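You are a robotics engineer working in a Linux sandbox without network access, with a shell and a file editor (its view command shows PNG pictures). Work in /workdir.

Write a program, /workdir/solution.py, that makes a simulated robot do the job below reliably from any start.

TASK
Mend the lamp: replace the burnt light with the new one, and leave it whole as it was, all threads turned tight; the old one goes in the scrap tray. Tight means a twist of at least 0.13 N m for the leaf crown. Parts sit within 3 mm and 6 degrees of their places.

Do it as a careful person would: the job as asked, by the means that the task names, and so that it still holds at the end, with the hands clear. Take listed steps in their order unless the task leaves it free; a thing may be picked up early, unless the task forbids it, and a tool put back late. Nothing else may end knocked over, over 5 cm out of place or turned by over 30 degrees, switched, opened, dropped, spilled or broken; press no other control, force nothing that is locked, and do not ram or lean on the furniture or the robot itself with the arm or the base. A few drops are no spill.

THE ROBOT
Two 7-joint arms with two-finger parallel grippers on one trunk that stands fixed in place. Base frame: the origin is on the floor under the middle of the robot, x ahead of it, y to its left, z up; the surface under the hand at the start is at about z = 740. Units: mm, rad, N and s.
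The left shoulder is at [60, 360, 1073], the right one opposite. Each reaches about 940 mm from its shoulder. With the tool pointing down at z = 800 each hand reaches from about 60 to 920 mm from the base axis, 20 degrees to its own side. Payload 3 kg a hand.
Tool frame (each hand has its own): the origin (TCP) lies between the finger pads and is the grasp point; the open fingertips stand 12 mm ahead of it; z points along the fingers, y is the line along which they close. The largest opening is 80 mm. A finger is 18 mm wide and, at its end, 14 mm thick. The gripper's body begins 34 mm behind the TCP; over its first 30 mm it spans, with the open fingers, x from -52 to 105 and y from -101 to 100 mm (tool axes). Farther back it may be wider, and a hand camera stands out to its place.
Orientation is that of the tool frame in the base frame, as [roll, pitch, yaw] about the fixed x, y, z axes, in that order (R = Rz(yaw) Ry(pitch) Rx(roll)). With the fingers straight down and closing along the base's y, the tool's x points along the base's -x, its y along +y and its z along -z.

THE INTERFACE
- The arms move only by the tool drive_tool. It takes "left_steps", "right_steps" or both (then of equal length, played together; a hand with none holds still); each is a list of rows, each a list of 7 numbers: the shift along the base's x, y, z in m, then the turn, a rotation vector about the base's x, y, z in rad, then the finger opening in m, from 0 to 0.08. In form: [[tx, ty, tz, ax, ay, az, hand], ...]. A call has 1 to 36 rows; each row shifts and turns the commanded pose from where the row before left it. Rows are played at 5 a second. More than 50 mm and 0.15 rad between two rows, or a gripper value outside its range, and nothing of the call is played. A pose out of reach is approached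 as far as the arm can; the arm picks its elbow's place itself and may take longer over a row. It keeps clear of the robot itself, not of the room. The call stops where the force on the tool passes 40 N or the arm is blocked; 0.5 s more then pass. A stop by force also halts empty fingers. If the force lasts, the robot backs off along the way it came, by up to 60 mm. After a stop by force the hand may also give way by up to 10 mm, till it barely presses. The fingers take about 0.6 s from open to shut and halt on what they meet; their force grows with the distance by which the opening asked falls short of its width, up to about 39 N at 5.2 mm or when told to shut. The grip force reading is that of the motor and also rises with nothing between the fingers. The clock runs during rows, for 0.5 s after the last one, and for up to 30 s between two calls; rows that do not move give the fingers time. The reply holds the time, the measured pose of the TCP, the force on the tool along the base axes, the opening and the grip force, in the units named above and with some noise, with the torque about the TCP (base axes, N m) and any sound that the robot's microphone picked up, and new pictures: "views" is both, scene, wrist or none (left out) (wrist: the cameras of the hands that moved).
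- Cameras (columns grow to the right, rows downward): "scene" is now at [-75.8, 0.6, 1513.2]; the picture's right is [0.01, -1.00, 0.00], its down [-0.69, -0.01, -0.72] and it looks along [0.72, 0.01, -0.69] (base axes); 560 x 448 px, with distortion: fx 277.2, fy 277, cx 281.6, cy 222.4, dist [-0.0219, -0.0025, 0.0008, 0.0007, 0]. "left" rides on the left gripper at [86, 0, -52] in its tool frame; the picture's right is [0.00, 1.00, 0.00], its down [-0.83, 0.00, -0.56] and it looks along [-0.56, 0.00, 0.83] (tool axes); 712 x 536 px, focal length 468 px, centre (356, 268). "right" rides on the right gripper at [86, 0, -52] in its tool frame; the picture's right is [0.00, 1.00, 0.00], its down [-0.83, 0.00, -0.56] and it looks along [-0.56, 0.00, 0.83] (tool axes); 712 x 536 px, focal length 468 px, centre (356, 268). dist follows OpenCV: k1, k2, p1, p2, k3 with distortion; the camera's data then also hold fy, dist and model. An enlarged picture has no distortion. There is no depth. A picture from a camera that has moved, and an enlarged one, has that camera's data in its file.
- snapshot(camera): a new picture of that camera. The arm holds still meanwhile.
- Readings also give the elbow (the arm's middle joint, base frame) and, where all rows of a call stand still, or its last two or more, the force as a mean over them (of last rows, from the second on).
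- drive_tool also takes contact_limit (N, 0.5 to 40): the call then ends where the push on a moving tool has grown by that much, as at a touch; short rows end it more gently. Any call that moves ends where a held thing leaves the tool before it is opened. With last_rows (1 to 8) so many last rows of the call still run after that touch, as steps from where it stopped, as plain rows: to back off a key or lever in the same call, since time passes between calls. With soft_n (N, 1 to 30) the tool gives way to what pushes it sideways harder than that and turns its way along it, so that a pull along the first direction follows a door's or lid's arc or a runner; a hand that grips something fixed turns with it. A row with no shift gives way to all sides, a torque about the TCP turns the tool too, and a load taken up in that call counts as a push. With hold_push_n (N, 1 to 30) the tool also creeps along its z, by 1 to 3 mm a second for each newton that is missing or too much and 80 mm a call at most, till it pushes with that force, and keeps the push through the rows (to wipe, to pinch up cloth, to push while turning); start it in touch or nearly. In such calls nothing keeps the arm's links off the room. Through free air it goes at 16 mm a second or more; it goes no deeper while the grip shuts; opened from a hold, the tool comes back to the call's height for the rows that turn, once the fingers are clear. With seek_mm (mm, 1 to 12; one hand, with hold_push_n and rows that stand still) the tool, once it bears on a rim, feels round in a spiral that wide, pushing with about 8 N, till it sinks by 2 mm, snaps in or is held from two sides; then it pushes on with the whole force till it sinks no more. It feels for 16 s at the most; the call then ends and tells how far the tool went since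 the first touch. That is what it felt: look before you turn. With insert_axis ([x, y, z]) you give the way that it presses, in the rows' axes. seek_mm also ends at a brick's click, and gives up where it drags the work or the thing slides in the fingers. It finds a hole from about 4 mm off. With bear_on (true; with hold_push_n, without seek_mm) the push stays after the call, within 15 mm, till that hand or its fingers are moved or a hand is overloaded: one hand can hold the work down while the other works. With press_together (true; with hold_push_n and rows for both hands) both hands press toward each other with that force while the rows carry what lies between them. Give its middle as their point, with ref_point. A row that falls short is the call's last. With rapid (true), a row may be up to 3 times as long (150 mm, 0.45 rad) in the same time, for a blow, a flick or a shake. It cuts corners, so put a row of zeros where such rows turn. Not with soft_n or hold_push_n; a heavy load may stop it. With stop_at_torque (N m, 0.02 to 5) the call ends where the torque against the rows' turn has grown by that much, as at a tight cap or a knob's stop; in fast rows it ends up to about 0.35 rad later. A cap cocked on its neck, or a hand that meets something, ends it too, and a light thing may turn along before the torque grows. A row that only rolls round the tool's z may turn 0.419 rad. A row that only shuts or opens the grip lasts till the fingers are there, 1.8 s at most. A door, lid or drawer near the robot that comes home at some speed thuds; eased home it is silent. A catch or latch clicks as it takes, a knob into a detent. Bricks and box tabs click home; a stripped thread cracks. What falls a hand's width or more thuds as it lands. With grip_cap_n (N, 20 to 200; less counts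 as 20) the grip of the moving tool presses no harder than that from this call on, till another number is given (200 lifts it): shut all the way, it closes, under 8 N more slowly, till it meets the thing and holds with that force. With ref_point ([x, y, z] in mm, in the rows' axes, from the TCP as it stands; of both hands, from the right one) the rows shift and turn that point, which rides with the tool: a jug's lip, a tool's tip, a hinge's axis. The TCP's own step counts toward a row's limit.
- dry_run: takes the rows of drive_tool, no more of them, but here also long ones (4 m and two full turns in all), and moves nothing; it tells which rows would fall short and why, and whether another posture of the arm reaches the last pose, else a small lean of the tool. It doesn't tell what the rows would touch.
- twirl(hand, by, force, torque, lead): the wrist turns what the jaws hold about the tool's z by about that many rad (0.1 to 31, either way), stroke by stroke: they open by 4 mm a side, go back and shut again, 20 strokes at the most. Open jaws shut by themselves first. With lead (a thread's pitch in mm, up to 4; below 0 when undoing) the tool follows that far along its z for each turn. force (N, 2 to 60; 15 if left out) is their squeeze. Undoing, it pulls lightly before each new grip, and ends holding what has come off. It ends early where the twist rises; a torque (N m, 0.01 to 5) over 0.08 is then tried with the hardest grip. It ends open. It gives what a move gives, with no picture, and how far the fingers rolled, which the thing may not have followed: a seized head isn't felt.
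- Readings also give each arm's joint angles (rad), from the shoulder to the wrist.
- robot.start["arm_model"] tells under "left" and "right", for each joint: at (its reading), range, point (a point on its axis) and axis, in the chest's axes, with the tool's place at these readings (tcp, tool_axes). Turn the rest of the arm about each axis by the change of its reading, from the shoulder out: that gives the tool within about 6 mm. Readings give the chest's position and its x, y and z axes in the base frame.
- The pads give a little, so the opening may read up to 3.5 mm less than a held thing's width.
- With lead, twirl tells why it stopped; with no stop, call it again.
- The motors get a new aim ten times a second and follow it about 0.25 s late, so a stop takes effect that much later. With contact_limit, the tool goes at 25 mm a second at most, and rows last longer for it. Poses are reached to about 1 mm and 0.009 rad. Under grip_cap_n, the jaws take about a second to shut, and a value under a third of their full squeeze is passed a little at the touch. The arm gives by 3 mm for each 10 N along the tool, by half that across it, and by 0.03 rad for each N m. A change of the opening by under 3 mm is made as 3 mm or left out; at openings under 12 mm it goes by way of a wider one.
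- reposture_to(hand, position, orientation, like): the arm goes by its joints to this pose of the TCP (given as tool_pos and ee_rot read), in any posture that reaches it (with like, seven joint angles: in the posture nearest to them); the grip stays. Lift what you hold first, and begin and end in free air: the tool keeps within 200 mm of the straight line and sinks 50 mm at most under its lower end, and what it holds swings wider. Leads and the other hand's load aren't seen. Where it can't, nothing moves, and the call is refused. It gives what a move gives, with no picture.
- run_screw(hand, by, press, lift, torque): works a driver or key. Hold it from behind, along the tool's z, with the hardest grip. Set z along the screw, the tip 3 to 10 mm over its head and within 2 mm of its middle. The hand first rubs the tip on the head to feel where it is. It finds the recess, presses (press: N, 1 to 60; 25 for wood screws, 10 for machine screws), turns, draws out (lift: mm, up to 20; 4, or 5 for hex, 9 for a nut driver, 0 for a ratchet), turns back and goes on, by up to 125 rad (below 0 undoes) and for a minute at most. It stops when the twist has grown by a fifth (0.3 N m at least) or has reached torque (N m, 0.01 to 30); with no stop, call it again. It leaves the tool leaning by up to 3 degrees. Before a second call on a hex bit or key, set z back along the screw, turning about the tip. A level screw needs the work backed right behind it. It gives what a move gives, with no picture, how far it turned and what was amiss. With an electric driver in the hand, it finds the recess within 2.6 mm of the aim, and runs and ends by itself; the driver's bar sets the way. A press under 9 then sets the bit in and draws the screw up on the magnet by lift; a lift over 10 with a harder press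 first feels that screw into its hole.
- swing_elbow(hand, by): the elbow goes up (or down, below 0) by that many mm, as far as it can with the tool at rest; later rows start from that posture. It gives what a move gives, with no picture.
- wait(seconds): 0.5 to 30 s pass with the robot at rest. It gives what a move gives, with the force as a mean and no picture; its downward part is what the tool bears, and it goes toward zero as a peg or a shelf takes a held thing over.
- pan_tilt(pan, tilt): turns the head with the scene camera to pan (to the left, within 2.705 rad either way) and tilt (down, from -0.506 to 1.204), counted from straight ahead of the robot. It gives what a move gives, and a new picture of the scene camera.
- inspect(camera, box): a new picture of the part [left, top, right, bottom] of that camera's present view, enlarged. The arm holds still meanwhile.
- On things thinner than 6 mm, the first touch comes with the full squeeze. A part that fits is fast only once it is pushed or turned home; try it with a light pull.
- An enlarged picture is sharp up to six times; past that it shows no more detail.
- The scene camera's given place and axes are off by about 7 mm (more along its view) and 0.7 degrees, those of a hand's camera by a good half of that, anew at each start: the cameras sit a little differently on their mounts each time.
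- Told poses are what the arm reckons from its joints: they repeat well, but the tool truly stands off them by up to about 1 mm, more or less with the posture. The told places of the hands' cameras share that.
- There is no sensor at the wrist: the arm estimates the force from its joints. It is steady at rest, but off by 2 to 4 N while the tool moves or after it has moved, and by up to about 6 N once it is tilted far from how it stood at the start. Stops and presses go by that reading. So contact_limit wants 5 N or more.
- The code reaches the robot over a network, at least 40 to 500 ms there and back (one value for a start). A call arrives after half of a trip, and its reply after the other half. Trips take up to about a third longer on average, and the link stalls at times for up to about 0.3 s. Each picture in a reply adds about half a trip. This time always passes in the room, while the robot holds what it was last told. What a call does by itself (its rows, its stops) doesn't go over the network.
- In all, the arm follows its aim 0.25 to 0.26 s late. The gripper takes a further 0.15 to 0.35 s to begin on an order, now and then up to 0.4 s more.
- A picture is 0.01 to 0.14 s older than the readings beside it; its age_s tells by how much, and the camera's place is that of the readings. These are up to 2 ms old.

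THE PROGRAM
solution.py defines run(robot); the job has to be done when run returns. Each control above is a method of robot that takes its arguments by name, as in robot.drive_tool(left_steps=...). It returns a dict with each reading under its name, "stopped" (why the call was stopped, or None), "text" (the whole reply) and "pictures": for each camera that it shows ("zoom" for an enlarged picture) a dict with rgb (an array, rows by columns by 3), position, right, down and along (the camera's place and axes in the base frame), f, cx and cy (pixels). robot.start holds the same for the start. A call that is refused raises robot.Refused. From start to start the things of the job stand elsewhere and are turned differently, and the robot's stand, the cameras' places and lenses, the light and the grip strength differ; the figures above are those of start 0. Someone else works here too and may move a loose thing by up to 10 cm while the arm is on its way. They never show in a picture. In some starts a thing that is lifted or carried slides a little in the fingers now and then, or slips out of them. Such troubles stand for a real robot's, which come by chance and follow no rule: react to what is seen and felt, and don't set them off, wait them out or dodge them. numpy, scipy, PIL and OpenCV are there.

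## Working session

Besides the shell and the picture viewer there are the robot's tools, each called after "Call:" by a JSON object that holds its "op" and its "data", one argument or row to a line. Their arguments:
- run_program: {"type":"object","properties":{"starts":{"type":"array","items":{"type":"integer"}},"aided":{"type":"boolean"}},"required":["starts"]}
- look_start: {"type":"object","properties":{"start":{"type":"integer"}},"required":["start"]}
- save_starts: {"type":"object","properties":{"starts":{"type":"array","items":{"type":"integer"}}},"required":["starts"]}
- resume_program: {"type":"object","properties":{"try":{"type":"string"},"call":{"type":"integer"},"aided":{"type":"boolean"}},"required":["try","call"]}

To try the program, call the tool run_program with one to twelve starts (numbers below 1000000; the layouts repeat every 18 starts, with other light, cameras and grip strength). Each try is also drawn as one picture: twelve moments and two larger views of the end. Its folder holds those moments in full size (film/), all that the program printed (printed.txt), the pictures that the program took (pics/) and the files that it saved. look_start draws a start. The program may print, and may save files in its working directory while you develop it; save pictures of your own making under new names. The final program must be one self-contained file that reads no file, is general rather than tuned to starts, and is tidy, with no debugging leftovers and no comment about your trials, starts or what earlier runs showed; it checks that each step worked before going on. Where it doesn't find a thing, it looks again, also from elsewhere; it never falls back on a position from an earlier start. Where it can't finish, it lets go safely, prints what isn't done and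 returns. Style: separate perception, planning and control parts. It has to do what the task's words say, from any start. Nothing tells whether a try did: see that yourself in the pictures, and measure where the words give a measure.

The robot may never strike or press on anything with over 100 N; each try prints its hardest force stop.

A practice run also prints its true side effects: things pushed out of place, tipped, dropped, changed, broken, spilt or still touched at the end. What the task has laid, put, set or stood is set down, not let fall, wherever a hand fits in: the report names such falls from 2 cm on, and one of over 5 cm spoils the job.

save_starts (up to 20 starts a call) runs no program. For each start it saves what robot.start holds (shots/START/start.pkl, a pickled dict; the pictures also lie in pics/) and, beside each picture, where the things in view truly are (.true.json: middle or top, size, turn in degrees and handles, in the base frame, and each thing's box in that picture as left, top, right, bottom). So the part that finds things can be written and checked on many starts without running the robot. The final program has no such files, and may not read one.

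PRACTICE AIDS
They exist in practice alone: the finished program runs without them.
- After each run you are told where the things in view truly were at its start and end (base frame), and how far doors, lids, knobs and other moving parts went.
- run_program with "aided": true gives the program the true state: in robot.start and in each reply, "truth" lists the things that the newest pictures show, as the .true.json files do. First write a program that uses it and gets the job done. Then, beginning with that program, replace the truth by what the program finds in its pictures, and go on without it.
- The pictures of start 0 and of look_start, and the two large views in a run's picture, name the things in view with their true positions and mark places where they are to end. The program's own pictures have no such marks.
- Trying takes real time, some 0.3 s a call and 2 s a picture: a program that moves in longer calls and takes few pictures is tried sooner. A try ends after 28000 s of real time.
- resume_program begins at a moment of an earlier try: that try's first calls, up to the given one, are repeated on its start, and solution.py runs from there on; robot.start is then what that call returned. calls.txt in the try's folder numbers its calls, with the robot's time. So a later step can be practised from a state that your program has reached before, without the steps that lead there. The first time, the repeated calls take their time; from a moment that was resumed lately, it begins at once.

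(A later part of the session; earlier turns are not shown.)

```bash
cd /workdir && cat src/p0_head.py src/p1_things.py src/p2_view.py src/p3_fit.py
```

```text
"""Mend the pineapple lamp: take it apart, swap the ring light, rebuild it and tighten the crown.

The file has four parts: what is known of the things, perception (pictures to poses), planning
(poses to hand postures and paths) and control (the robot calls and the job itself).
Lengths are in mm, angles in rad, forces in N, all in the base frame unless said otherwise.
"""
import copy
import itertools
from contextlib import suppress
from dataclasses import dataclass, field
from functools import cached_property, lru_cache, partial

import cv2
import numpy as np
from scipy.optimize import least_squares
from scipy.spatial.transform import Rotation

UP = np.array([0.0, 0.0, 1.0])
TABLE_Z = 740.0
FOOT_TOP = 768.0
ROD_TOP = 859.0


def unit(vectors):
    return vectors / np.maximum(np.linalg.norm(vectors, axis=-1, keepdims=True), 1e-9)


def turn_by(vector):
    return Rotation.from_rotvec(vector).as_matrix()


def heading(angle):
    return np.stack([np.cos(angle), np.sin(angle), np.zeros_like(angle)], -1)


def wrapped(angle):
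    return (angle + np.pi) % (2 * np.pi) - np.pi


def swing(start, end):
    """The least turn that takes one direction to another, as a rotation vector."""
    cross = np.cross(start, end)
    return unit(cross) * np.arctan2(np.linalg.norm(cross), start @ end)


@dataclass(frozen=True, eq=False)
class Pose:
    """A frame in the room. A thing's frame lies in the middle of its underside, with z toward its top."""
    place: np.ndarray
    turn: np.ndarray = field(default_factory=lambda: np.eye(3))

    @property
    def axis(self):
        return self.turn[:, 2]

    @property
    def tilt(self):
        return np.arccos(np.clip(self.axis[2], -1, 1))

    def at(self, height):
        return self.place + height * self.axis

    def outward(self, points):
        return points @ self.turn.T + self.place

    def inward(self, points):
        return (points - self.place) @ self.turn

    def __matmul__(self, inner):
        return Pose(self.outward(inner.place), self.turn @ inner.turn)

    def inverse(self):
        return Pose(self.inward(np.zeros(3)), self.turn.T)

    def shifted(self, shift):
        return Pose(self.place + shift, self.turn)

    def turned(self, vector, pivot):
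        turn = turn_by(vector)
        return Pose(pivot + turn @ (self.place - pivot), turn @ self.turn)


def standing(xy, z, yaw=0.0):
    return Pose(np.array([xy[0], xy[1], z], float), turn_by(yaw * UP))


# ======================================================================================
# The things
# ======================================================================================

@dataclass(frozen=True, eq=False)
class Round:
    """A turned shape. Its corners are (height, radius) pairs."""
    name: str
    outline: tuple      # corners of the outer wall, from the bottom up
    bore: tuple         # corners of the inner wall
    rims: tuple         # the circles that show as edges in a picture
    smooth: tuple       # the (low, high) stretch of the outer wall whose sides show as clean edges
    tint: tuple = ()    # its colours, as ranges of red / green, blue / green and green
    seat: float = FOOT_TOP      # the height of its underside in the whole lamp

    @property
    def height(self):
        return self.outline[-1][0]

    @property
    def radius(self):
        return max(radius for _, radius in self.outline)

    def radius_at(self, height):
        return np.interp(height, *zip(*self.outline))

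    @cached_property
    def skin(self):
        """Points all over its outer wall."""
        heights = np.linspace(0, self.height, int(self.height / 9) + 2)
        ring = heading(np.linspace(0, 2 * np.pi, int(self.radius) + 2, endpoint=False))
        return (self.radius_at(heights)[:, None, None] * ring + heights[:, None, None] * UP).reshape(-1, 3)

    def hides(self, points, eye, slack=0.2):
        """Which points its material hides from an eye (all in its own frame)."""
        toward, span = unit(eye - points), np.hypot(self.height / 2, self.radius)
        nearest = ((self.height / 2 * UP - points) * toward).sum(-1)
        sight = points + np.maximum(nearest + np.arange(-span, span, 0.8)[:, None], 0.4)[..., None] * toward
        radius, height = np.hypot(sight[..., 0], sight[..., 1]), sight[..., 2]
        return ((height > slack) & (height < self.height - slack) & (radius < self.radius_at(height) - slack)
                & (radius > np.interp(height, *zip(*self.bore)) + slack)).any(0)

    def edges(self, eye):
        """Points on the edges that an eye sees, and the edges' directions (all in its own frame)."""
        points, directions = [], []
        for height, radius in self.rims:
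            angles = np.linspace(0, 2 * np.pi, int(18 + 2.5 * radius), endpoint=False)
            points.append(radius * heading(angles) + height * UP)
            directions.append(heading(angles + np.pi / 2))
        for side in (-1, 1):
            heights = np.arange(self.smooth[0] + 1.0, self.smooth[1], 1.6)
            radii = self.radius_at(heights)
            slopes = self.radius_at(heights + 0.5) - self.radius_at(heights - 0.5)
            cosines = (radii + slopes * (eye[2] - heights)) / max(np.hypot(*eye[:2]), 1e-6)
            outward = heading(np.arctan2(eye[1], eye[0]) + side * np.arccos(np.clip(cosines, -1, 1)))
            grazed = np.abs(cosines) < 0.9
            points.append((radii[:, None] * outward + heights[:, None] * UP)[grazed])
            directions.append((slopes[:, None] * outward + UP)[grazed])
        points, directions = np.concatenate(points), np.concatenate(directions)
        apparent = np.linalg.norm(np.cross(unit(directions), unit(eye - points)), axis=1)
        seen = np.diff(np.floor(np.cumsum(apparent)), prepend=0) > 0      # evenly spaced as the eye sees them
        seen[seen] = ~self.hides(points[seen], eye)
        return points[seen], directions[seen]


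@dataclass(frozen=True, eq=False)
class Block:
    """A box, known in pictures by the outline of its top."""
    name: str
    half: tuple
    height: float
    corner: float
    tint: tuple

    @cached_property
    def skin(self):
        """Its corners."""
        return np.array(list(itertools.product((-1, 1), (-1, 1), (0, 1)))) * (*self.half, self.height)

    def covers(self, points, margin=0.0):
        """Which points (in its own frame) lie over or under it."""
        return (np.abs(points[..., :2]) <= np.add(self.half, margin)).all(-1)

    def edges(self, eye=None):
        points, directions = [], []
        for along, side in itertools.product((0, 1), (-1, 1)):
            direction, outward = np.eye(3)[along], side * np.eye(3)[1 - along]
            steps = np.linspace(-1, 1, 24)[:, None] * (self.half[along] - self.corner)
            points.append(steps * direction + self.half[1 - along] * outward + self.height * UP)
            directions.append(np.tile(direction, (24, 1)))
        return np.concatenate(points), np.concatenate(directions)


MAT_TINT = ((0.66, 0.97), (1.1, 1.5), (20, 220))
WHITE = ((0.83, 1.08), (0.89, 1.12), (85, 400))
LIGHT = dict(outline=((0, 14), (14, 14), (15, 13)), bore=((0, 3.6), (15, 3.6)),
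             rims=((14, 14), (15, 13), (15, 3.6), (0, 14), (0, 3.7)), smooth=(0, 14))
NEW_LIGHT = Round("new light", **LIGHT, tint=WHITE)
BURNT_LIGHT = Round("burnt light", **LIGHT, tint=((1.12, 1.65), (0.35, 0.88), (25, 170)))
DIFFUSER = Round("frosted diffuser", outline=((0, 17.3), (58.5, 17.3), (61, 15.5)),
                 bore=((0, 15), (58, 15), (58.1, 3.7), (61, 3.7)),
                 rims=((58.5, 17.3), (61, 15.5), (61, 3.7), (0, 17.3), (0, 15)), smooth=(0, 58),
                 tint=WHITE)
SHADE = Round("citrine shade",
              outline=((0, 21.7), (8, 25.8), (16, 27.3), (32, 28.6), (40, 28.6), (56, 27.1), (64, 25.4), (72, 21.7)),
              bore=((0, 19.4), (72, 19.4)), rims=((72, 21.7), (72, 19.4), (0, 21.7), (0, 19.4)), smooth=(0, 0),
              tint=((0.98, 2.0), (0.0, 0.66), (18, 400)))
COLLAR = Round("brass collar", outline=((0, 16), (2, 17.5), (4.9, 17.5), (5, 21.3), (13, 21.3), (14, 20.6)),
               bore=((0, 3.6), (14, 3.6)), rims=((14, 20.6), (14, 3.6), (5, 21.3), (0, 16)), smooth=(5, 13),
               tint=((0.85, 1.7), (0.15, 1.06), (20, 400)), seat=835.0)
CROWN = Round("leaf crown", outline=((0, 12.9), (13.6, 12.9), (14, 10.5), (32, 11.5), (45, 2)),
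              bore=((0, 3), (12, 3), (12.1, -1), (45, -1)), rims=((0, 12.9), (13.6, 12.9), (0, 3.5)), smooth=(0, 13),
              tint=((0.0, 0.68), (0.0, 0.92), (14, 200)), seat=849.0)
ROD = Round("rod", outline=((0, 3), (90, 3), (91, 2.1)), bore=((0, -1), (91, -1)), rims=((91, 2.1),), smooth=(0, 0))
FOOT = Block("lamp foot", half=(50, 50), height=26.0, corner=5, tint=((0.85, 1.12), (0.6, 1.06), (90, 400)))
TRAY = Block("scrap tray", half=(55, 45), height=22.0, corner=12, tint=((1.6, 6.0), (0.75, 1.35), (10, 160)))
CLEAT = Block("cleat", half=(7, 43), height=14.0, corner=0, tint=())
CLEAT_PLACES = [standing(58 * heading(way), 0, way) for way in np.arange(4) * np.pi / 2]      # in the foot's frame
STACK = (DIFFUSER, SHADE, COLLAR, CROWN)        # what goes on the rod after the light, in that order
TRAY_FLOOR = 744.0
LED_RING = 8.8
THREAD_PITCH = 1.0
THREAD_LENGTH = 4.0


# ======================================================================================
# Perception
# ======================================================================================

FINGERS_ROW = 380       # the hand's own fingers show below this row of its camera's picture
FINGERTIPS = np.array([[8.0, -45.0, 10.4], [8.0, 45.0, 10.4]])      # on their edges, in the open hand's frame


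def sample(image, pixels):
    """The image's values at a table of pixels."""
    if not pixels.size:
        return np.zeros(pixels.shape[:2] + image.shape[2:])
    return cv2.remap(image, np.nan_to_num(pixels).astype(np.float32), None, cv2.INTER_LINEAR,
                     borderMode=cv2.BORDER_REPLICATE)


class View:
    """A picture with its camera: where points of the room fall in it, and the other way round."""

    def __init__(self, picture, mount=np.zeros(6), balance=np.ones(3)):
        self.rgb, self.balance = picture["rgb"], balance
        self.told = Pose(np.array(picture["position"], float),
                         np.array([picture["right"], picture["down"], picture["along"]], float).T)
        self.position = self.told.outward(mount[:3])
        self.axes = turn_by(mount[3:]) @ self.told.turn.T
        self.focal = np.array([picture["f"], picture.get("fy", picture["f"])], float)
        self.centre = np.array([picture["cx"], picture["cy"]], float) - 0.5
        self.radial = np.asarray(picture.get("dist", (0, 0)), float)[:2]
        self.size = np.array(self.rgb.shape[1::-1])
        self.known = {}         # round things, with their poses, that may hide others
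        self.rough = False      # whether it shows no more than a silhouette

    def depth(self, points):
        return (points - self.position) @ self.axes[2]

    def project(self, points):
        local = (points - self.position) @ self.axes.T
        flat = local[..., :2] / np.maximum(local[..., 2:], 1.0)
        if self.radial.any():
            square = np.minimum((flat ** 2).sum(-1, keepdims=True), 3.0)
            flat = flat * (1 + self.radial[0] * square + self.radial[1] * square ** 2)
        return flat * self.focal + self.centre

    def rays(self, pixels):
        flat = bent = (np.asarray(pixels, float) - self.centre) / self.focal
        for _ in range(4 * bool(self.radial.any())):
            square = (flat ** 2).sum(-1, keepdims=True)
            flat = bent / (1 + self.radial[0] * square + self.radial[1] * square ** 2)
        return np.concatenate([flat, np.ones_like(flat[..., :1])], -1) @ self.axes

    def on_level(self, pixels, z):
        rays = self.rays(pixels)
        return self.position + rays * ((z - self.position[2]) / np.minimum(rays[..., 2], -1e-3))[..., None]

    def inside(self, pixels, margin=0):
        return ((pixels >= margin) & (pixels <= self.size - 1 - margin)).all(-1)

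    def colours(self, pixels):
        """The white-balanced colours at the pixels."""
        return sample(self.rgb, pixels) * self.balance.astype(np.float32)

    def shows(self, points, tint):
        """Which points of a table of points are seen in that tint."""
        pixels = self.project(points)
        return self.inside(pixels) & has_tint(self.colours(pixels), tint)

    def with_picture(self, rgb, rough=False):
        view = copy.copy(self)
        view.rgb, view.size, view.rough = rgb, np.array(rgb.shape[1::-1]), rough
        view.__dict__.pop("grain", None)
        return view

    def above_fingers(self):
        return self.with_picture(self.rgb[:FINGERS_ROW])

    def silhouette(self, shape, others=(), smoothing=3):
        """The same view, showing only a soft mask of what has the shape's tint and is none of the others."""
        mask = has_tint(cv2.blur(self.rgb, (3, 3)) * self.balance, shape.tint).astype(np.uint8)
        for patch in itertools.starmap(self.patch, others):
            if mask[patch].sum() > 0.1 * patch.sum():
                mask[patch] = 0
        mask = cv2.medianBlur(cv2.morphologyEx(mask, cv2.MORPH_OPEN, np.ones((3, 3))), smoothing)
        cv2.drawContours(mask, cv2.findContours(mask, cv2.RETR_EXTERNAL, cv2.CHAIN_APPROX_SIMPLE)[0], -1, 1, cv2.FILLED)
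        return self.with_picture(np.dstack([cv2.GaussianBlur(100 * mask.astype(np.float32), (0, 0), 2.0)] * 3), rough=True)

    def overlook(self, shape, pose):
        """Count the outline of a known thing as no edge."""
        outline = cv2.morphologyEx(self.patch(shape, pose).astype(np.uint8), cv2.MORPH_GRADIENT, np.ones((9, 9)))
        self.grain[outline > 0] = 0

    def patch(self, shape, pose):
        """The mask of the pixels that a thing covers."""
        points, mask = pose.outward(shape.skin), np.zeros(self.rgb.shape[:2], np.uint8)
        if self.depth(points).min() > 20:
            cv2.fillConvexPoly(mask, cv2.convexHull(self.project(points).round().astype(np.int32)), 1)
        return mask > 0

    @cached_property
    def grain(self):
        """For each pixel, the way that an edge runs there (as a doubled angle), from 0 to 1 long."""
        smooth = cv2.GaussianBlur(self.rgb.astype(np.float32), (0, 0), 1.0)
        across, down = (cv2.Sobel(smooth, cv2.CV_32F, k, 1 - k, scale=0.125) for k in (1, 0))
        sums = np.dstack([(across ** 2 - down ** 2).sum(2), 2 * (across * down).sum(2), (across ** 2 + down ** 2).sum(2)])
        sums = cv2.GaussianBlur(sums, (0, 0), 0.8)
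        return sums[..., :2] / (sums[..., 2:] + 25.0)


def level_grid(low, high, step, z):
    xs, ys = (np.arange(a, b, step) for a, b in zip(low, high))
    return np.stack([*np.meshgrid(xs, ys, indexing="ij"), np.full((len(xs), len(ys)), z)], -1)


def has_tint(colours, tint):
    red, green, blue = np.moveaxis(colours + 4.0, -1, 0)
    return np.all([(low <= value) & (value <= high) for value, (low, high) in zip((red / green, blue / green, green), tint)], 0)


def white_balance(pictures):
    """The gains that give the mat, which fills most of the table, its usual colour."""
    grid, colours = level_grid((450, -250), (850, 450), 8, TABLE_Z), []
    for view in map(View, pictures):
        pixels = view.project(grid)
        colours.append(view.colours(pixels)[view.inside(pixels)])
    return np.array([80, 98, 120]) / np.median(np.concatenate(colours), 0)


def mat_texture(view, grid):
    """The mat's mottling laid flat on the grid, and where it is seen."""
    pixels = view.project(grid)
    colours = cv2.GaussianBlur(view.colours(pixels), (0, 0), 1.0)
    seen = (view.inside(pixels, 3) & has_tint(colours, MAT_TINT)).astype(np.uint8)
    seen = cv2.erode(cv2.morphologyEx(seen, cv2.MORPH_CLOSE, np.ones((5, 5))), np.ones((9, 9)))
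    light = np.log(colours.sum(-1) + 10)
    return light - cv2.GaussianBlur(light, (0, 0), 4.0), seen


def match_mat(views, half=18, reach=24):
    """Pixel pairs that show the same spot of the mat: (first view, second view, pixels, pixels)."""
    middles = np.array([view.on_level(view.centre, TABLE_Z)[:2] for view in views])
    low = middles.min(0) - 260
    grid = level_grid(low, middles.max(0) + 260, 1.0, TABLE_Z)
    maps = [mat_texture(view, grid) for view in views]
    whole = [cv2.erode(seen, np.ones((2 * half + 1,) * 2)) for _, seen in maps]
    wide, pairs = half + reach, []
    for a, b in itertools.combinations(range(len(views)), 2):
        spots = []
        for i, j in np.argwhere((whole[a] & whole[b])[wide:-wide:28, wide:-wide:28]) * 28 + wide:
            fit = cv2.matchTemplate(maps[b][0][i - wide:i + wide + 1, j - wide:j + wide + 1],
                                    maps[a][0][i - half:i + half + 1, j - half:j + half + 1], cv2.TM_CCOEFF_NORMED)
            u, v = np.unravel_index(fit.argmax(), fit.shape)
            if fit[u, v] > 0.6 and 0 < min(u, v) and max(u, v) < 2 * reach:
                spots.append([i, j, i + u - reach + peak_offset(*fit[u - 1:u + 2, v]),
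                              j + v - reach + peak_offset(*fit[u, v - 1:v + 2])])
        if len(spots) >= 4:
            spots = np.array(spots).reshape(-1, 2, 2) + low
            spots = np.concatenate([spots, np.full((len(spots), 2, 1), TABLE_Z)], -1)
            pairs.append((a, b, views[a].project(spots[:, 0]), views[b].project(spots[:, 1])))
    return pairs


def peak_offset(before, at, after):
    """Where a parabola through three even samples peaks, counted from the middle one."""
    return np.clip(0.5 * (after - before) / np.maximum(2 * at - before - after, 1e-9), -0.5, 0.5)


def fingertip_rows(views, tips):
    """The rows at which the edges of the open fingertips show, near where the last view expects those points."""
    pixels, steps = views[-1].project(tips), np.arange(-25, 25, 0.25)
    colours = np.median([view.colours(pixels[:, None] + steps[:, None] * [0, 1] + [aside, 0])
                         for view in views for aside in range(-8, 9, 2)], 0)
    return pixels[:, 1] + steps[4:-4][np.linalg.norm(colours[:, 8:] - colours[:, :-8], axis=-1).argmax(1)]


def calibrate_mount(pictures, tool, balance):
    """How a hand camera truly sits on its mount (shift and turn), or None if the pictures don't tell.

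    The same spots of the flat mat must come out at the same place from every posture of the hand,
    and the fingertips must show where they are. The tool's pose is that of the last picture.
    """
    pairs, tips = match_mat([View(picture, balance=balance) for picture in pictures]), tool.outward(FINGERTIPS)
    if len({index for pair in pairs for index in pair[:2]}) < 4:
        return None

    def views_for(unknown):
        return [View(picture, unknown[:6]) for picture in pictures]

    def misses(unknown, rows):
        views = views_for(unknown)

        def spot(view, pixels):
            near = view.on_level(pixels, TABLE_Z)[:, :2] - views[1].position[:2]
            return view.on_level(pixels, TABLE_Z + unknown[6] + near @ unknown[7:])[:, :2]

        gaps = [(spot(views[a], first) - spot(views[b], second)).ravel() for a, b, first, second in pairs]
        if rows is not None:
            gaps.append(80 * (views[-1].project(tips)[:, 1] - rows).mean(keepdims=True))
        return np.concatenate(gaps + [unknown * [0.05, 0.05, 0.05, 30, 30, 30, 1.0, 300, 300]])

    solve = partial(least_squares, misses, loss="soft_l1", f_scale=0.4, x_scale=[1] * 3 + [0.003] * 3 + [1] + [0.003] * 2)
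    rough = solve(np.zeros(9), args=(None,)).x      # the mount, then the mat's height and slope
    fit = solve(rough, args=(fingertip_rows(views_for(rough), tips),))
    return fit.x[:6] if np.median(np.abs(fit.fun)) < 0.7 else None


@dataclass
class Fit:
    pose: Pose
    support: float      # grows with the length of edge that the pictures bear out
    agreement: float    # the share of its edges that they bear out


def outline_in(view, shape, pose):
    """Points around a shape's silhouette, and its directions there (in the shape's own frame)."""
    pixels = view.project(pose.outward(shape.skin))
    hull = cv2.convexHull(pixels.astype(np.float32), returnPoints=False)[:, 0]
    hull = np.append(hull, hull[0])
    lengths = np.linalg.norm(np.diff(pixels[hull], axis=0), axis=1) * max(view.depth(pose.place), 1.0) / view.focal[0]
    around = np.append(0, np.cumsum(lengths))
    steps = np.arange(0.5, min(around[-1], 400), 1.6)
    points = np.stack([np.interp(steps, around, values) for values in shape.skin[hull].T], -1)
    return points, unit(np.diff(shape.skin[hull], axis=0))[np.searchsorted(around, steps) - 1]


def edges_in(view, shape, pose):
    """A shape's edge points in the room, with their pixels and the edge normals there."""
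    points, directions = outline_in(view, shape, pose) if view.rough else shape.edges(pose.inward(view.position))
    points, directions = pose.outward(points), directions @ pose.turn.T
    for other, where in view.known.items():
        if other is not shape and np.hypot(*(where.place - pose.place)[:2]) < 120:
            seen = ~other.hides(where.inward(points), where.inward(view.position))
            points, directions = points[seen], directions[seen]
    pixels = view.project(points)
    return points, pixels, unit(view.project(points + 0.1 * directions) - pixels)[:, ::-1] * [1, -1]


def edge_match(shape, pose, views, shifts=np.zeros((1, 3))):
    """How the pictures' edges follow the shape's, for each shift: the support and the agreement of a Fit."""
    total, count = 0.0, 0
    for view in views:
        points, _, normals = edges_in(view, shape, pose)
        pixels = view.project(points + shifts[:, None])
        wanted = np.stack([normals[:, 0] ** 2 - normals[:, 1] ** 2, 2 * normals[:, 0] * normals[:, 1]], -1)
        seen = view.inside(pixels)
        total, count = total + ((sample(view.grain, pixels) * wanted).sum(2) * seen).sum(1), count + seen.sum(1)
    return total - 0.2 * count, total / np.maximum(count, 25)


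def nearest_edges(view, pixels, normals, reach):
    """For each pixel, how far along its normal the picture has an edge, and how clear that is (0 to 1)."""
    steps = np.arange(-reach - 1.5, reach + 1.6, 0.5)
    line = pixels[:, None] + steps[:, None] * normals[:, None]
    along = (normals[:, ::-1] * [1, -1])[:, None]
    colours = sum(view.colours(line + k * along) for k in (-1.5, -0.5, 0.5, 1.5)) / 4
    slope = np.linalg.norm(colours[:, 4:] + colours[:, 3:-1] - colours[:, 1:-3] - colours[:, :-4], axis=-1) / 3
    before, at, after, steps = slope[:, :-2], slope[:, 1:-1], slope[:, 2:], steps[3:-3]
    clear = (at >= before) * (at >= after) * at ** 2 / (at ** 2 + 36.0)
    best = np.arange(len(at)), (clear * at ** 0.3 * np.exp(-(steps / reach) ** 2)).argmax(1)
    return steps[best[1]] + peak_offset(before[best], at[best], after[best]), clear[best] * view.inside(pixels, 4)


def leeway(shifts, turns=(0, 0, 0), axes=np.eye(3)):
    """How far a fit may move a pose along and about three axes: a row of shift and turn for each."""
    return np.kron(np.eye(2), axes.T) * np.concatenate([shifts, turns])[:, None]


def refine(shape, pose, views, play):
    """The pose near the given one at which the shape's edges lie on those in the pictures."""
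    moved = np.zeros(len(play))
    for reach in (6, 4, 3, 2, 2):
        pivot, slopes, misses, weights = pose.at(shape.height / 2), [], [], []
        for view in views:
            points, pixels, normals = edges_in(view, shape, pose)
            miss, clear = nearest_edges(view, pixels, normals, reach)
            motion = play[:, None, :3] + np.cross(play[:, None, 3:], points - pivot)
            slopes.append(((view.project(points + 0.01 * motion) - pixels) * normals).sum(-1).T / 0.01)
            misses.append(miss)
            weights.append(clear)
        slopes, misses, weights = map(np.concatenate, (slopes, misses, weights))
        step = np.zeros(len(play))
        for scale in (reach, reach / 2, reach / 4, reach / 4):
            trust = weights / (1 + ((misses - slopes @ step) / scale) ** 2)
            step = np.linalg.solve(slopes.T * trust @ slopes + np.eye(len(play)), slopes.T * trust @ misses - moved)
        moved += step
        pose = pose.turned(step @ play[:, 3:], pivot).shifted(step @ play[:, :3])
    return pose


def disc(reach, step, first=np.eye(3)[0], second=np.eye(3)[1]):
    """Shifts that cover a disc in the plane of two directions."""
    ticks = step * np.arange(-(reach // step), reach // step + 1)
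    grid = np.stack(np.meshgrid(ticks, ticks), -1).reshape(-1, 2)
    return grid[np.hypot(*grid.T) <= reach] @ np.array([first, second])


def best_fit(shape, guesses, shifts, views, play, tries=2):
    """The best fit that starts from one of the guesses, moved by one of the shifts."""
    scores = np.array([edge_match(shape, guess, views, shifts)[0] for guess in guesses])
    fits = []
    for _ in range(tries):
        guess, shift = np.unravel_index(scores.argmax(), scores.shape)
        scores[guess, np.linalg.norm(shifts - shifts[shift], axis=1) < 4] = -np.inf
        pose = refine(shape, guesses[guess].shifted(shifts[shift]), views, play)
        fits.append(Fit(pose, *np.ravel(edge_match(shape, pose, views))))
    return max(fits, key=lambda fit: fit.support)
```

```bash
cd /workdir && cat src/p5_plan.py
```

```text
# ======================================================================================
# Planning
#
# A posture is (x, y, z, azimuth, lean). The fingers close along a level line and point down, leaning
# toward the azimuth; the hand's camera is on that side too.
# ======================================================================================

@dataclass(frozen=True)
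class Hold:
    """How a part is best held, and what of it has to be centred on its way down the rod."""
    tips: float         # height of the fingertips over its underside
    lean: float
    hole: float = 0.0   # height of its closest fit over its underside


HOLDS = {CROWN: Hold(5.0, 0.0), COLLAR: Hold(5.8, 0.2, 7.0), SHADE: Hold(46.0, 0.3, 30.0), DIFFUSER: Hold(44.5, 0.6, 58.0),
         BURNT_LIGHT: Hold(2.2, 0.7, 7.0), NEW_LIGHT: Hold(2.8, 0.6, 7.0)}
NUDGES = [radius * heading(way) for radius, ways in ((0, 2), (1.3, 6), (2.6, 9))
          for way in np.linspace(0, 2 * np.pi, ways, endpoint=False)]        # where to feel for the rod's tip
CLEAR_Z = 915.0         # with the TCP this high, the fingers are above the whole lamp
FREE_Z = 1020.0         # with the TCP this high, the hand may stray from its path
LOOKING_DOWN = 0.62     # the lean at which the camera looks straight down
STROKE = 4.6            # how far the wrist turns the crown with one grip
UPPER_ARM, FOREARM = 326.6, 392.8
CAMERA_PLACE = np.array([86.0, 0.0, -52.0])


def resting_height(part):
    return part.seat + THREAD_LENGTH * (part is CROWN)


def posture_at(place, azimuth, lean):
    return np.array([*place, azimuth, lean], float)


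def moved(posture, shift):
    return posture + [*shift, 0, 0]


def at_height(posture, z):
    return moved(posture, (z - posture[2]) * UP)


def tool_pose(posture):
    return Pose(posture[:3], turn_by(posture[3] * UP) @ turn_by([0, -posture[4], 0]) * [1, -1, -1])


def tip_depth(lean):
    """How far the fingertips reach under the TCP."""
    return 12 * np.cos(lean) + 9 * abs(np.sin(lean))


@lru_cache
def hand_boxes(gap):
    """The hand, with a little to spare around its body, as rounded boxes: middles, half sizes, roundings."""
    boxes = [(0, 0, -67, 22, 103, 35, 8), (-41, 0, -63, 13, 18, 20, 3), (93, 0, -64, 20, 18, 19, 12),
             (52, 0, -84, 30, 10, 14, 8), (0, 0, -180, 50, 50, 80, 30)]
    for side in (-1, 1):
        boxes += [(0, side * (gap / 2 + 7), 3, 9, 7, 9, 1), (0, side * (gap / 2 + 17), -20, 10, 9, 14, 6)]
    boxes = np.array(boxes, float)
    return boxes[:, :3], boxes[:, 3:6] - boxes[:, 6:], boxes[:, 6]


def hand_depth(lean):
    """How far the whole hand reaches under the TCP."""
    middles, halves, roundings = hand_boxes(0)
    down = np.array([-np.sin(lean), 0, np.cos(lean)])
    return (middles @ down + halves @ abs(down) + roundings).max()


def hand_distance(points, gap):
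    """How far points (in the tool's frame) are from the hand."""
    middles, halves, roundings = hand_boxes(gap)
    beyond = abs(points[:, None] - middles) - halves
    return (np.linalg.norm(np.maximum(beyond, 0), axis=2) + np.minimum(beyond.max(2), 0) - roundings).min(1)


@lru_cache
def hand_skin(gap):
    """Points all over the hand, in the tool's frame."""
    points = np.mgrid[-60:121:12, -108:109:12, -264:13:12].reshape(3, -1).T
    return points[abs(hand_distance(points, gap) + 3) < 6]


class Reach:
    """What postures an arm can take."""

    def __init__(self, side):
        self.sign = 1 if side == "left" else -1
        self.shoulder = np.array([60.0, 360.0 * self.sign, 1073.0])
        self.home = posture_at((400, 500 * self.sign, 1090), 1.2 * self.sign, 0)

    def radial(self, place):
        return np.arctan2(*(place[:2] - self.shoulder[:2])[::-1])

    def distance(self, places):
        return np.linalg.norm(places[..., :2] - self.shoulder[:2], axis=-1)

    def neutral(self, place, turned, lean):
        """A posture high up, toward a place, where the upper arm stands upright and every joint can swing round."""
        azimuth = self.radial(place) + self.sign * turned
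        middle = standing(self.shoulder + 530 * heading(self.radial(place)), FREE_Z).place
        return posture_at(middle + 100 * np.sin(lean) * heading(azimuth), azimuth, lean)

    def turned(self, posture):
        """How far the hand is turned outward from straight ahead."""
        return self.sign * (posture[3] - self.radial(posture))

    def wrist(self, tool):
        """Where the forearm ends, and how far the hand is rolled against it."""
        arm = (tool.at(-207) - self.shoulder) @ tool.turn
        return tool.outward(-88 * unit(arm * [1, 1, 0]) - 207 * UP), self.sign * np.arctan2(arm[1], arm[0])

    def unwound(self, posture):
        """The same pose, with the azimuth that lies within the wrist's range."""
        middle = self.radial(posture) + 2.35 * self.sign
        return posture_at(posture[:3], middle + wrapped(posture[3] - middle), posture[4])

    def allows(self, posture, spare=0.0):
        """Whether the arm is long enough, and its wrist bends and rolls far enough."""
        tool = tool_pose(posture)
        wrist, roll = self.wrist(tool)
        turned, span = self.turned(posture), np.linalg.norm(wrist - self.shoulder)
        if not 300 < span < UPPER_ARM + FOREARM - spare:
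            return False
        forearm = np.arccos(min((FOREARM ** 2 + span ** 2 - UPPER_ARM ** 2) / (2 * FOREARM * span), 1)) + 0.21
        bend = np.arccos(unit(wrist - self.shoulder) @ tool.axis) - forearm
        return bend > -0.53 + spare / 150 and abs(turned + wrapped(roll - turned) - 2.35) < 2.78 - spare / 60

    def clearance(self, posture, gap, cloud, floor=TABLE_Z):
        """The room that the hand and the wrist leave to a cloud of points and to the floor under them."""
        tool = tool_pose(posture)
        wrist, near = self.wrist(tool)[0], tool.inward(cloud)
        near = near[((near - [30, 0, -110]) ** 2).sum(1) < 210 ** 2]
        hinge = unit(np.cross(wrist - tool.place, tool.axis))
        from_hinge = cloud - wrist - np.clip((cloud - wrist) @ hinge, -70, 70)[:, None] * hinge
        return min(hand_distance(near, gap).min(initial=50), tool.place[2] - hand_depth(posture[4]) - floor,
                   np.linalg.norm(from_hinge, axis=1).min() - 64, wrist[2] - 68 - floor)


class World:
    """Where everything was last seen."""

    def __init__(self):
        self.foot = self.tray = None
        self.parts = {}         # the poses of the parts that are at rest
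        self.missing = {}       # about where those are that have to be looked for
        self.grid = level_grid((250, -700), (1200, 900), 8, TABLE_Z)
        self.room = np.zeros(self.grid.shape[:2])       # distance to the mat's edge or to a strange thing
        self.strangers = np.array([[2000.0, 0, TABLE_Z]])

    @property
    def rod(self):
        return standing(self.foot.place, FOOT_TOP)

    def on_rod(self, pose):
        return np.hypot(*(pose.place - self.foot.place)[:2]) < 13 and pose.tilt < 0.5

    def seated(self, part):
        """Whether a part is as far down the rod as it goes without being turned."""
        pose = self.parts.get(part)
        return pose is not None and self.on_rod(pose) and pose.place[2] < resting_height(part) + (6 if part.seat == FOOT_TOP else 3)

    def above(self, part):
        """The parts that stand higher on the rod than this one, from the top down."""
        tops = {other: pose.at(other.height)[2] for other, pose in self.parts.items() if self.on_rod(pose)}
        return sorted((other for other in tops if tops[other] > tops.get(part, np.inf)), key=tops.get, reverse=True)

    def in_tray(self, part):
        if part not in self.parts:
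            return False
        middle = self.tray.inward(self.parts[part].at(part.height / 2))
        return TRAY.covers(middle, -8) and middle[2] < TRAY.height

    def put(self, part, pose):
        self.parts[part] = pose
        self.missing.pop(part, None)

    def settle(self, part, pose):
        """Note a part that was let go in that pose: off the rod, it bears on the ground under it."""
        pose = at_rest(part, pose)
        fall = pose.outward(part.skin)[:, 2].min() - self.floor(pose.at(part.height / 2), 1)[0, 0, 2]
        self.put(part, pose.shifted(-fall * UP) if abs(fall) < 10 and not self.on_rod(pose) else pose)

    def lose(self, part, near=None):
        self.missing[part] = self.parts.pop(part).at(part.height / 2) if near is None else near

    def shun(self, place):
        """Take a place on the mat for no longer bare."""
        self.room = np.minimum(self.room, np.linalg.norm((self.grid - place)[..., :2], axis=-1) + 1)

    def move_tray(self, tray):
        """Note where the tray is now; what lies in it has gone along."""
        for part in filter(self.in_tray, list(self.parts)):
            self.parts[part] = self.parts[part].shifted(tray.place - self.tray.place)
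        self.tray = tray

    def cleats(self):
        return [(CLEAT, self.foot @ place) for place in CLEAT_PLACES]

    def map_table(self, bare):
        """Take all that is neither bare mat nor a known thing for something tall."""
        for block, pose, margin in ((FOOT, self.foot, 45), (TRAY, self.tray, 30)):
            bare = bare | block.covers(pose.inward(self.grid), margin)
        bare = cv2.morphologyEx(bare.astype(np.uint8), cv2.MORPH_OPEN, np.ones((3, 3)))
        regions = cv2.connectedComponents(bare, connectivity=4)[1]
        mat = (regions == regions[FOOT.covers(self.foot.inward(self.grid))][0]).astype(np.uint8)
        mat = cv2.morphologyEx(mat, cv2.MORPH_CLOSE, np.ones((7, 7)))
        table = cv2.erode(cv2.fillConvexPoly(np.zeros_like(mat), cv2.convexHull(cv2.findNonZero(mat)), 1), np.ones((9, 9)))
        behind = self.grid[..., 0] > self.foot.place[0]
        border = (cv2.dilate(mat, np.ones((3, 3))) > mat) & ((table > 0) | behind & (abs(self.grid[..., 1] - self.foot.place[1]) < 250))
        self.room = 8 * cv2.distanceTransform(mat, cv2.DIST_L2, 5)
        self.strangers = (self.grid[border][::2] + np.arange(0, 280, 25)[:, None, None] * UP).reshape(-1, 3)

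    def cloud(self):
        """Points on everything that a hand has to keep clear of."""
        points = [self.strangers] + [pose.outward(part.skin * [scale, scale, 1])
                                     for part, pose in self.parts.items() for scale in (0.5, 1)]
        if self.foot is not None:
            top = level_grid((-50, -50), (51, 51), 10, FOOT_TOP - TABLE_Z).reshape(-1, 3)
            points += [self.foot.outward(top), self.rod.outward(ROD.skin)]
            points += [pose.outward(cleat.edges()[0][::2]) for cleat, pose in self.cleats()]
        if self.tray is not None:
            points += [self.tray.outward(TRAY.edges()[0] * scale) for scale in ([1, 1, 1], [0.9, 0.88, 1], [0.88, 0.86, 0.5])]
        return np.concatenate(points)

    def floor(self, middle, reach):
        """A 4 mm grid of the places around a point where a part could rest; the others have no height."""
        floor = level_grid(middle[:2] - reach, middle[:2] + reach, 4, TABLE_Z)
        cells = np.clip(np.round((floor - self.grid[0, 0])[..., :2] / 8), 0, np.array(self.room.shape) - 1).astype(int)
        on_mat = cv2.dilate(self.room, np.ones((3, 3)))[cells[..., 0], cells[..., 1]] > 0
        grounds = [FOOT.covers(self.foot.inward(floor)), TRAY.covers(self.tray.inward(floor)), on_mat]
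        floor[..., 2] = np.select(grounds, [FOOT_TOP, TRAY_FLOOR, TABLE_Z], np.nan)
        return floor


def path_through(postures, step=35.0):
    """Postures along straight stretches, no farther apart than a row may go."""
    path = []
    for start, end in itertools.pairwise(postures):
        rows = int(np.ceil(max(np.linalg.norm((end - start)[:3]) / step, np.hypot(*(end - start)[3:]) / 0.13) - 0.02))
        path += list(np.linspace(start, end, rows + 1)[1:])
    return path or [postures[-1]]


def nearest_on_path(poses, place):
    """The pose on a straight path that is nearest to a place."""
    start, stretch = poses[0].place, poses[-1].place - poses[0].place
    share = np.clip((place - start) @ stretch / max(stretch @ stretch, 1e-9), 0, 1)
    return Pose(start + share * stretch, poses[round(share * (len(poses) - 1))].turn)


def routes(reach, start, goal, gap, cloud, load):
    """Free paths between two postures, the roomiest and shortest first. Load is (part, pose in hand) or None."""
    def room(posture):
        free = reach.clearance(posture, gap, cloud)
        if load is not None:
            part, pose = load[0], tool_pose(posture) @ load[1]
            points = pose.inward(cloud)
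            beside, beyond = np.hypot(*points.T[:2]) - part.radius, abs(points[:, 2] - part.height / 2) - part.height / 2
            free = min(free, np.maximum(beside, beyond).min(), pose.outward(part.skin)[:, 2].min() - TABLE_Z)
        return free

    def roomy(posture, widening):
        """The path may be as narrow as its ends only over or near them."""
        return room(posture) > min(20, *(free - 3 + widening * np.hypot(*(posture - end)[:2]) for end, free in ends))

    def approaches(end, z):
        """The ways from an end to a level: none, straight, or to where the upright hand can spin freely."""
        place = tool_pose(end).at(-100) * [1, 1, 0] + z * UP
        place += (np.clip(reach.distance(place), 460, 660) - reach.distance(place)) * heading(reach.radial(place))
        upright = posture_at(place, end[3] + reach.radial(place) - reach.radial(end), 0)
        return [[], [at_height(end, z)], [upright], [at_height(end, min(z, end[2] + 40)), upright], [at_height(end, z), upright]]

    ends = [(start, room(start)), (goal, room(goal))]
    ways = [[start, *out, *back[::-1], goal] for z in (max(start[2], goal[2]), 850, 900, 950, 1010)
            for out, back in itertools.product(approaches(start, z), approaches(goal, z))]
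    ways = {np.round(path_through(way)).tobytes(): way for way in ways}
    for widening, key in itertools.product((0.2, 0.02), sorted(ways, key=len)):
        if key in ways:
            path = path_through(ways[key])
            reached = itertools.dropwhile(lambda allowed: not allowed, (reach.allows(posture, -4) for posture in path))
            if all(reached) and all(roomy(posture, widening) for posture in path_through(ways[key], 15)):
                del ways[key]
                yield path


def opening_for(part):
    return min(80, round(2 * part.radius) + 18)


def between_pads(in_hand):
    """A part's pose in the tool's frame, once the pads have centred and squared it."""
    return Pose(in_hand.place * [1, 0, 1], turn_by(swing(in_hand.axis, unit(in_hand.axis * [1, 0, 1]))) @ in_hand.turn)


def at_rest(part, pose):
    """The pose that a part rocks into when it is let go, bearing on its lowest point."""
    skin = pose.outward(part.skin)
    axis = np.sign(pose.axis[2]) * UP if np.sin(pose.tilt) < 0.5 else unit(pose.axis * [1, 1, 0])
    return pose.turned(swing(pose.axis, axis), skin[skin[:, 2].argmin()])


def upright_lean(in_hand):
    """The lean at which a held part is upright."""
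    return np.arctan2(in_hand.axis[0], -in_hand.axis[2])


def rests(part, in_hand):
    """The ways to set a held part on the table, the most upright and gentle first: (penalty, lean)."""
    for fall, quarters, short in itertools.product((0, 8), (0, 1, -1, 2), (0, 0.1, 0.2, 0.3)):
        lean = wrapped(upright_lean(in_hand) + quarters * np.pi / 2)
        lean -= short * np.sign(lean)
        if -0.85 < lean < 1.05 and short < (0.25 if quarters else 0.35):
            pose = tool_pose(posture_at((0, 0, 0), 0, lean)) @ in_hand
            if -pose.outward(part.skin)[:, 2].min() > hand_depth(lean) + 1 - fall:
                yield 6 * abs(quarters) + 8 * short + 2 * fall, lean


def grips(reach, part, pose, cloud):
    """Free postures to take a part by, with their costs, the best first. A fallen part is taken so as to right it."""
    hold, radial, options = HOLDS[part], reach.radial(pose.place), []
    level = np.sin(pose.tilt) < 0.15
    lying_way = np.arctan2(pose.axis[1], pose.axis[0])
    leans = np.arange(0, 0.9, 0.1) if pose.tilt < 0.15 else np.arange(-0.8, 1.05, 0.1)
    for way, lean, higher, aside in itertools.product([radial] if level else [lying_way, lying_way + np.pi],
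                                                      leans, (0, 2, 4), (0, 3, -3, 6)):
        turn = tool_pose(posture_at((0, 0, 0), way, lean)).turn
        end = pose if pose.axis @ turn[:, 2] < 0 else upside_down(part, pose)
        slant = np.arctan2(end.axis @ turn[:, 0], -end.axis @ turn[:, 2])
        tips = hold.tips if end is pose else {COLLAR: 2.2, CROWN: 30}.get(part, hold.tips)
        back = np.copysign(aside + 4.5 * abs(np.sin(slant)), slant) * unit(np.cross(turn[:, 1], end.axis))
        place = end.at(tips + higher + tip_depth(slant)) + back
        penalty, _ = next(rests(part, Pose(place, turn).inverse() @ pose), (30, 0))
        cost = penalty + 0.4 * higher + 0.3 * abs(aside) + 2 * abs(slant - hold.lean) / (1 + 3 * (pose.tilt > 0.15))
        for spin in np.arange(-12, 12) * np.pi / 12 if level else [0]:
            posture = reach.unwound(posture_at(Pose(place).turned(spin * UP, pose.place).place, way + spin, lean))
            if abs(slant) < 1.2:
                options.append((cost + 0.3 * abs(posture[3] - radial), posture))
    for cost, posture in sorted(options, key=lambda option: option[0]):
        if reach.allows(posture) and all(reach.clearance(moved(posture, rise * UP), opening_for(part), cloud) > 1
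                                         for rise in (0, 15, 35)):
            yield cost, posture


def hovering(grip, world):
    """The posture over a grip from which the hand comes down on it."""
    return at_height(grip, max(grip[2] + 50, (ROD_TOP + 25) * FOOT.covers(world.foot.inward(grip[:3]))))


def on_crown(reach, rod, crown, wound):
    """The posture around the crown with the tool's axis on the rod's, wound that far counterclockwise into a stroke."""
    place = standing(rod.place, crown.place[2] + HOLDS[CROWN].tips + tip_depth(0)).place
    return posture_at(place, reach.radial(place) + min(reach.sign, 0) * STROKE + wound, 0)


def screwed(posture, rod, angle, pitch=THREAD_PITCH):
    """The posture that follows the crown along its thread by an angle; counterclockwise undoes it."""
    place = Pose(posture[:3]).turned(angle * UP, rod.place).at(pitch * angle / (2 * np.pi))
    return posture_at(place, posture[3] + angle, posture[4])


def screw_path(posture, rod, angle, pitch=THREAD_PITCH):
    rows = int(abs(angle) / (0.13 if abs(posture[4]) > 1e-6 else 0.38)) + 1
    return [screwed(posture, rod, angle * (row + 1) / rows, pitch) for row in range(rows)]


def carrying(in_hand, azimuth, lean, point, place):
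    """The posture that brings a point of a held part (in its own frame) to a place."""
    return posture_at(place - (tool_pose(posture_at((0, 0, 0), azimuth, lean)) @ in_hand).outward(point), azimuth, lean)


def threading(part, in_hand, azimuth, rod, z):
    """The posture that holds a part upright on the rod's axis, with its underside at that height."""
    hole, lean = HOLDS[part].hole, 0.0 if part is CROWN else upright_lean(in_hand)
    return carrying(in_hand, azimuth, lean, hole * UP, standing(rod.place, z + hole).place)


def threading_azimuths(reach, part, in_hand, world):
    """The azimuths at which a part, held as it is, can be brought all the way down the rod."""
    cloud = world.cloud()
    azimuths = reach.radial(world.rod.place) + reach.sign * np.array([0, 0.3, 0.6, 1.0, 1.5])
    for azimuth in [on_crown(reach, world.rod, world.rod, STROKE)[3]] if part is CROWN else azimuths:
        low, high = (threading(part, in_hand, azimuth, world.rod, z) for z in (resting_height(part), ROD_TOP + 12))
        if part is CROWN and (abs(upright_lean(in_hand)) > 0.06 or np.hypot(*(low[:2] - world.rod.place[:2])) > 4):
            return
        if (-0.3 < low[4] < 1 and reach.allows(high, -4) and reach.allows(low, -4) and low[2] - tip_depth(low[4]) > FOOT_TOP + 1
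                and reach.clearance(low, opening_for(part), cloud) > 0):
            yield azimuth


def placements(reach, part, in_hand, spots, cloud):
    """Free postures that set a held part down on one of the spots, as upright and as straight ahead as can be."""
    for (_, lean), spin, spot in itertools.product(rests(part, in_hand), (0, 0.3, -0.3, 0.7, 1.4, np.pi, 2.2, 4.6), spots):
        azimuth = reach.radial(spot) + reach.sign * (spin + np.pi * (lean < -0.2))
        posture = carrying(in_hand, azimuth, lean, part.height / 2 * UP, spot)
        lowest = min((tool_pose(posture) @ in_hand).outward(part.skin)[:, 2].min(), posture[2] - hand_depth(lean) - 1.1)
        posture = reach.unwound(moved(posture, (spot[2] - lowest) * UP))
        if (reach.allows(posture, 8) and reach.allows(moved(posture, 50 * UP))
                and reach.clearance(posture, opening_for(part), cloud) > 1):
            yield posture


def parking_spots(world, part, reaches, near, reserved):
    """Roomy spots on the bare mat, in easy reach of those arms and, if can be, out of the way of later work."""
    spots, room = (values[::3, ::3][world.room[::3, ::3] > 60] for values in (world.grid, world.room))
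    rooms = [room - 50, np.linalg.norm(spots - world.foot.place, axis=1) - 100, np.linalg.norm(spots - world.tray.place, axis=1) - 70]
    rooms += [np.linalg.norm((spots - pose.at(other.height / 2))[:, :2], axis=1) - 45 for other, pose in world.parts.items()]
    room = np.min(rooms + [190 - abs(reach.distance(spots) - 600) for reach in reaches], 0)
    costs = np.linalg.norm((spots - near)[:, :2], axis=1) - 12 * np.minimum(room, 65)
    sites = [world.rod, world.tray, *(pose for other, pose in world.parts.items() if other not in STACK)]
    reserved = reserved + [(reaches[-1], posture_at(site.place + 16 * UP, reaches[-1].radial(site.place), 0.65)) for site in sites]
    costs += [300 * sum(reach.clearance(posture, 46, spot + part.skin[::3], floor=0) < 15 for reach, posture in reserved)
              if free > 30 else 2000 for spot, free in zip(spots, room)]
    return spots[costs.argsort()[:12]]


def tray_spots(tray):
    shifts = disc(20, 10)
    return [tray.outward(shift) + (TRAY_FLOOR - TABLE_Z) * UP for shift in sorted(shifts, key=np.linalg.norm) if abs(shift[1]) < 15]


def backed_off(posture):
    return moved(posture, 60 * UP - 70 * heading(posture[3]))


def press_postures(holder, pull, world):
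    """Postures that put one fingertip on the foot, across from a hand that holds the burnt light; the easiest first."""
    cloud, options = world.cloud(), []
    for apart, side in itertools.product(np.arange(2.3, 3.5, 0.15), (-1, 1)):
        way = pull[3] - apart * holder.sign
        place = world.rod.at(tip_depth(0.8)) - 33 * heading(way) + side * 47 * heading(way + np.pi / 2)
        cost = wrapped(way - holder.radial(place)) ** 2 + 3 * abs(heading(way) @ world.foot.turn).max()
        options.append((cost, holder.unwound(posture_at(place, way, 0.8))))
    for cost, press in sorted(options, key=lambda option: option[0]):
        if (holder.allows(press, 12) and holder.allows(backed_off(press), 6) and holder.clearance(moved(press, 5 * UP), 80, cloud) > 3
                and hand_distance(tool_pose(pull).inward(tool_pose(press).outward(hand_skin(80))), 28).min() > 10):
            yield cost, press


def pull_postures(puller, holder, world):
    """Pairs of postures, the easiest first: one hand around the burnt light, and the other holding the foot down."""
    rod, cloud, options = world.rod, world.cloud(), []
    for turn, lean in itertools.product(np.arange(-2.2, 0.1, 0.1), (0.72, 0.8)):
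        way = puller.radial(rod.place) + turn * puller.sign
        pull = puller.unwound(posture_at(rod.at(HOLDS[BURNT_LIGHT].tips + tip_depth(lean)) - 3 * heading(way), way, lean))
        if (puller.allows(pull, 12) and puller.allows(hovering(pull, world), 12)
                and puller.clearance(pull, opening_for(BURNT_LIGHT), cloud) > 1):
            options += [(cost + turn ** 2 + 3 * lean, pull, press) for cost, press in itertools.islice(press_postures(holder, pull, world), 1)]
    return [option[1:] for option in sorted(options, key=lambda option: option[0])]


def lookouts(reach, place, height, aside, cloud):
    """Free postures from which the camera, at that height over a place or higher, has it well in view."""
    azimuth = reach.radial(place)
    for higher, back in itertools.product((0, 40, 80), (0.2, 0.35, 0.5)):
        camera = place + (height + higher) * (UP - back * heading(azimuth) + aside * heading(azimuth + np.pi / 2))
        posture = carrying(Pose(np.zeros(3)), reach.radial(camera), LOOKING_DOWN + back - 0.2, CAMERA_PLACE, camera)
        if reach.allows(posture, 4) and reach.clearance(posture, 80, cloud) > 18:
            yield posture


def search_places(world, near):
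    """Places to look at in turn: the likeliest one, then the whole mat from there outward."""
    places = world.grid[::20, ::30][world.room[::20, ::30] > 0]
    return [standing(near, TABLE_Z).place, *places[np.linalg.norm((places - near)[:, :2], axis=1).argsort()]]


def calibration_postures(reach, place):
    """Postures, well above everything, that show the mat around a place from many sides."""
    azimuth = reach.radial(place)
    middle = standing(place - 110 * heading(azimuth), 1000).place
    return ([posture_at(middle, azimuth + reach.sign * turn, 0) for turn in (np.pi, np.pi / 2, 0)]
            + [posture_at(middle + aside * heading(azimuth + reach.sign * np.pi / 2) - 20 * UP, azimuth + 0.1 * reach.sign, LOOKING_DOWN)
               for aside in (110, -110)])
```

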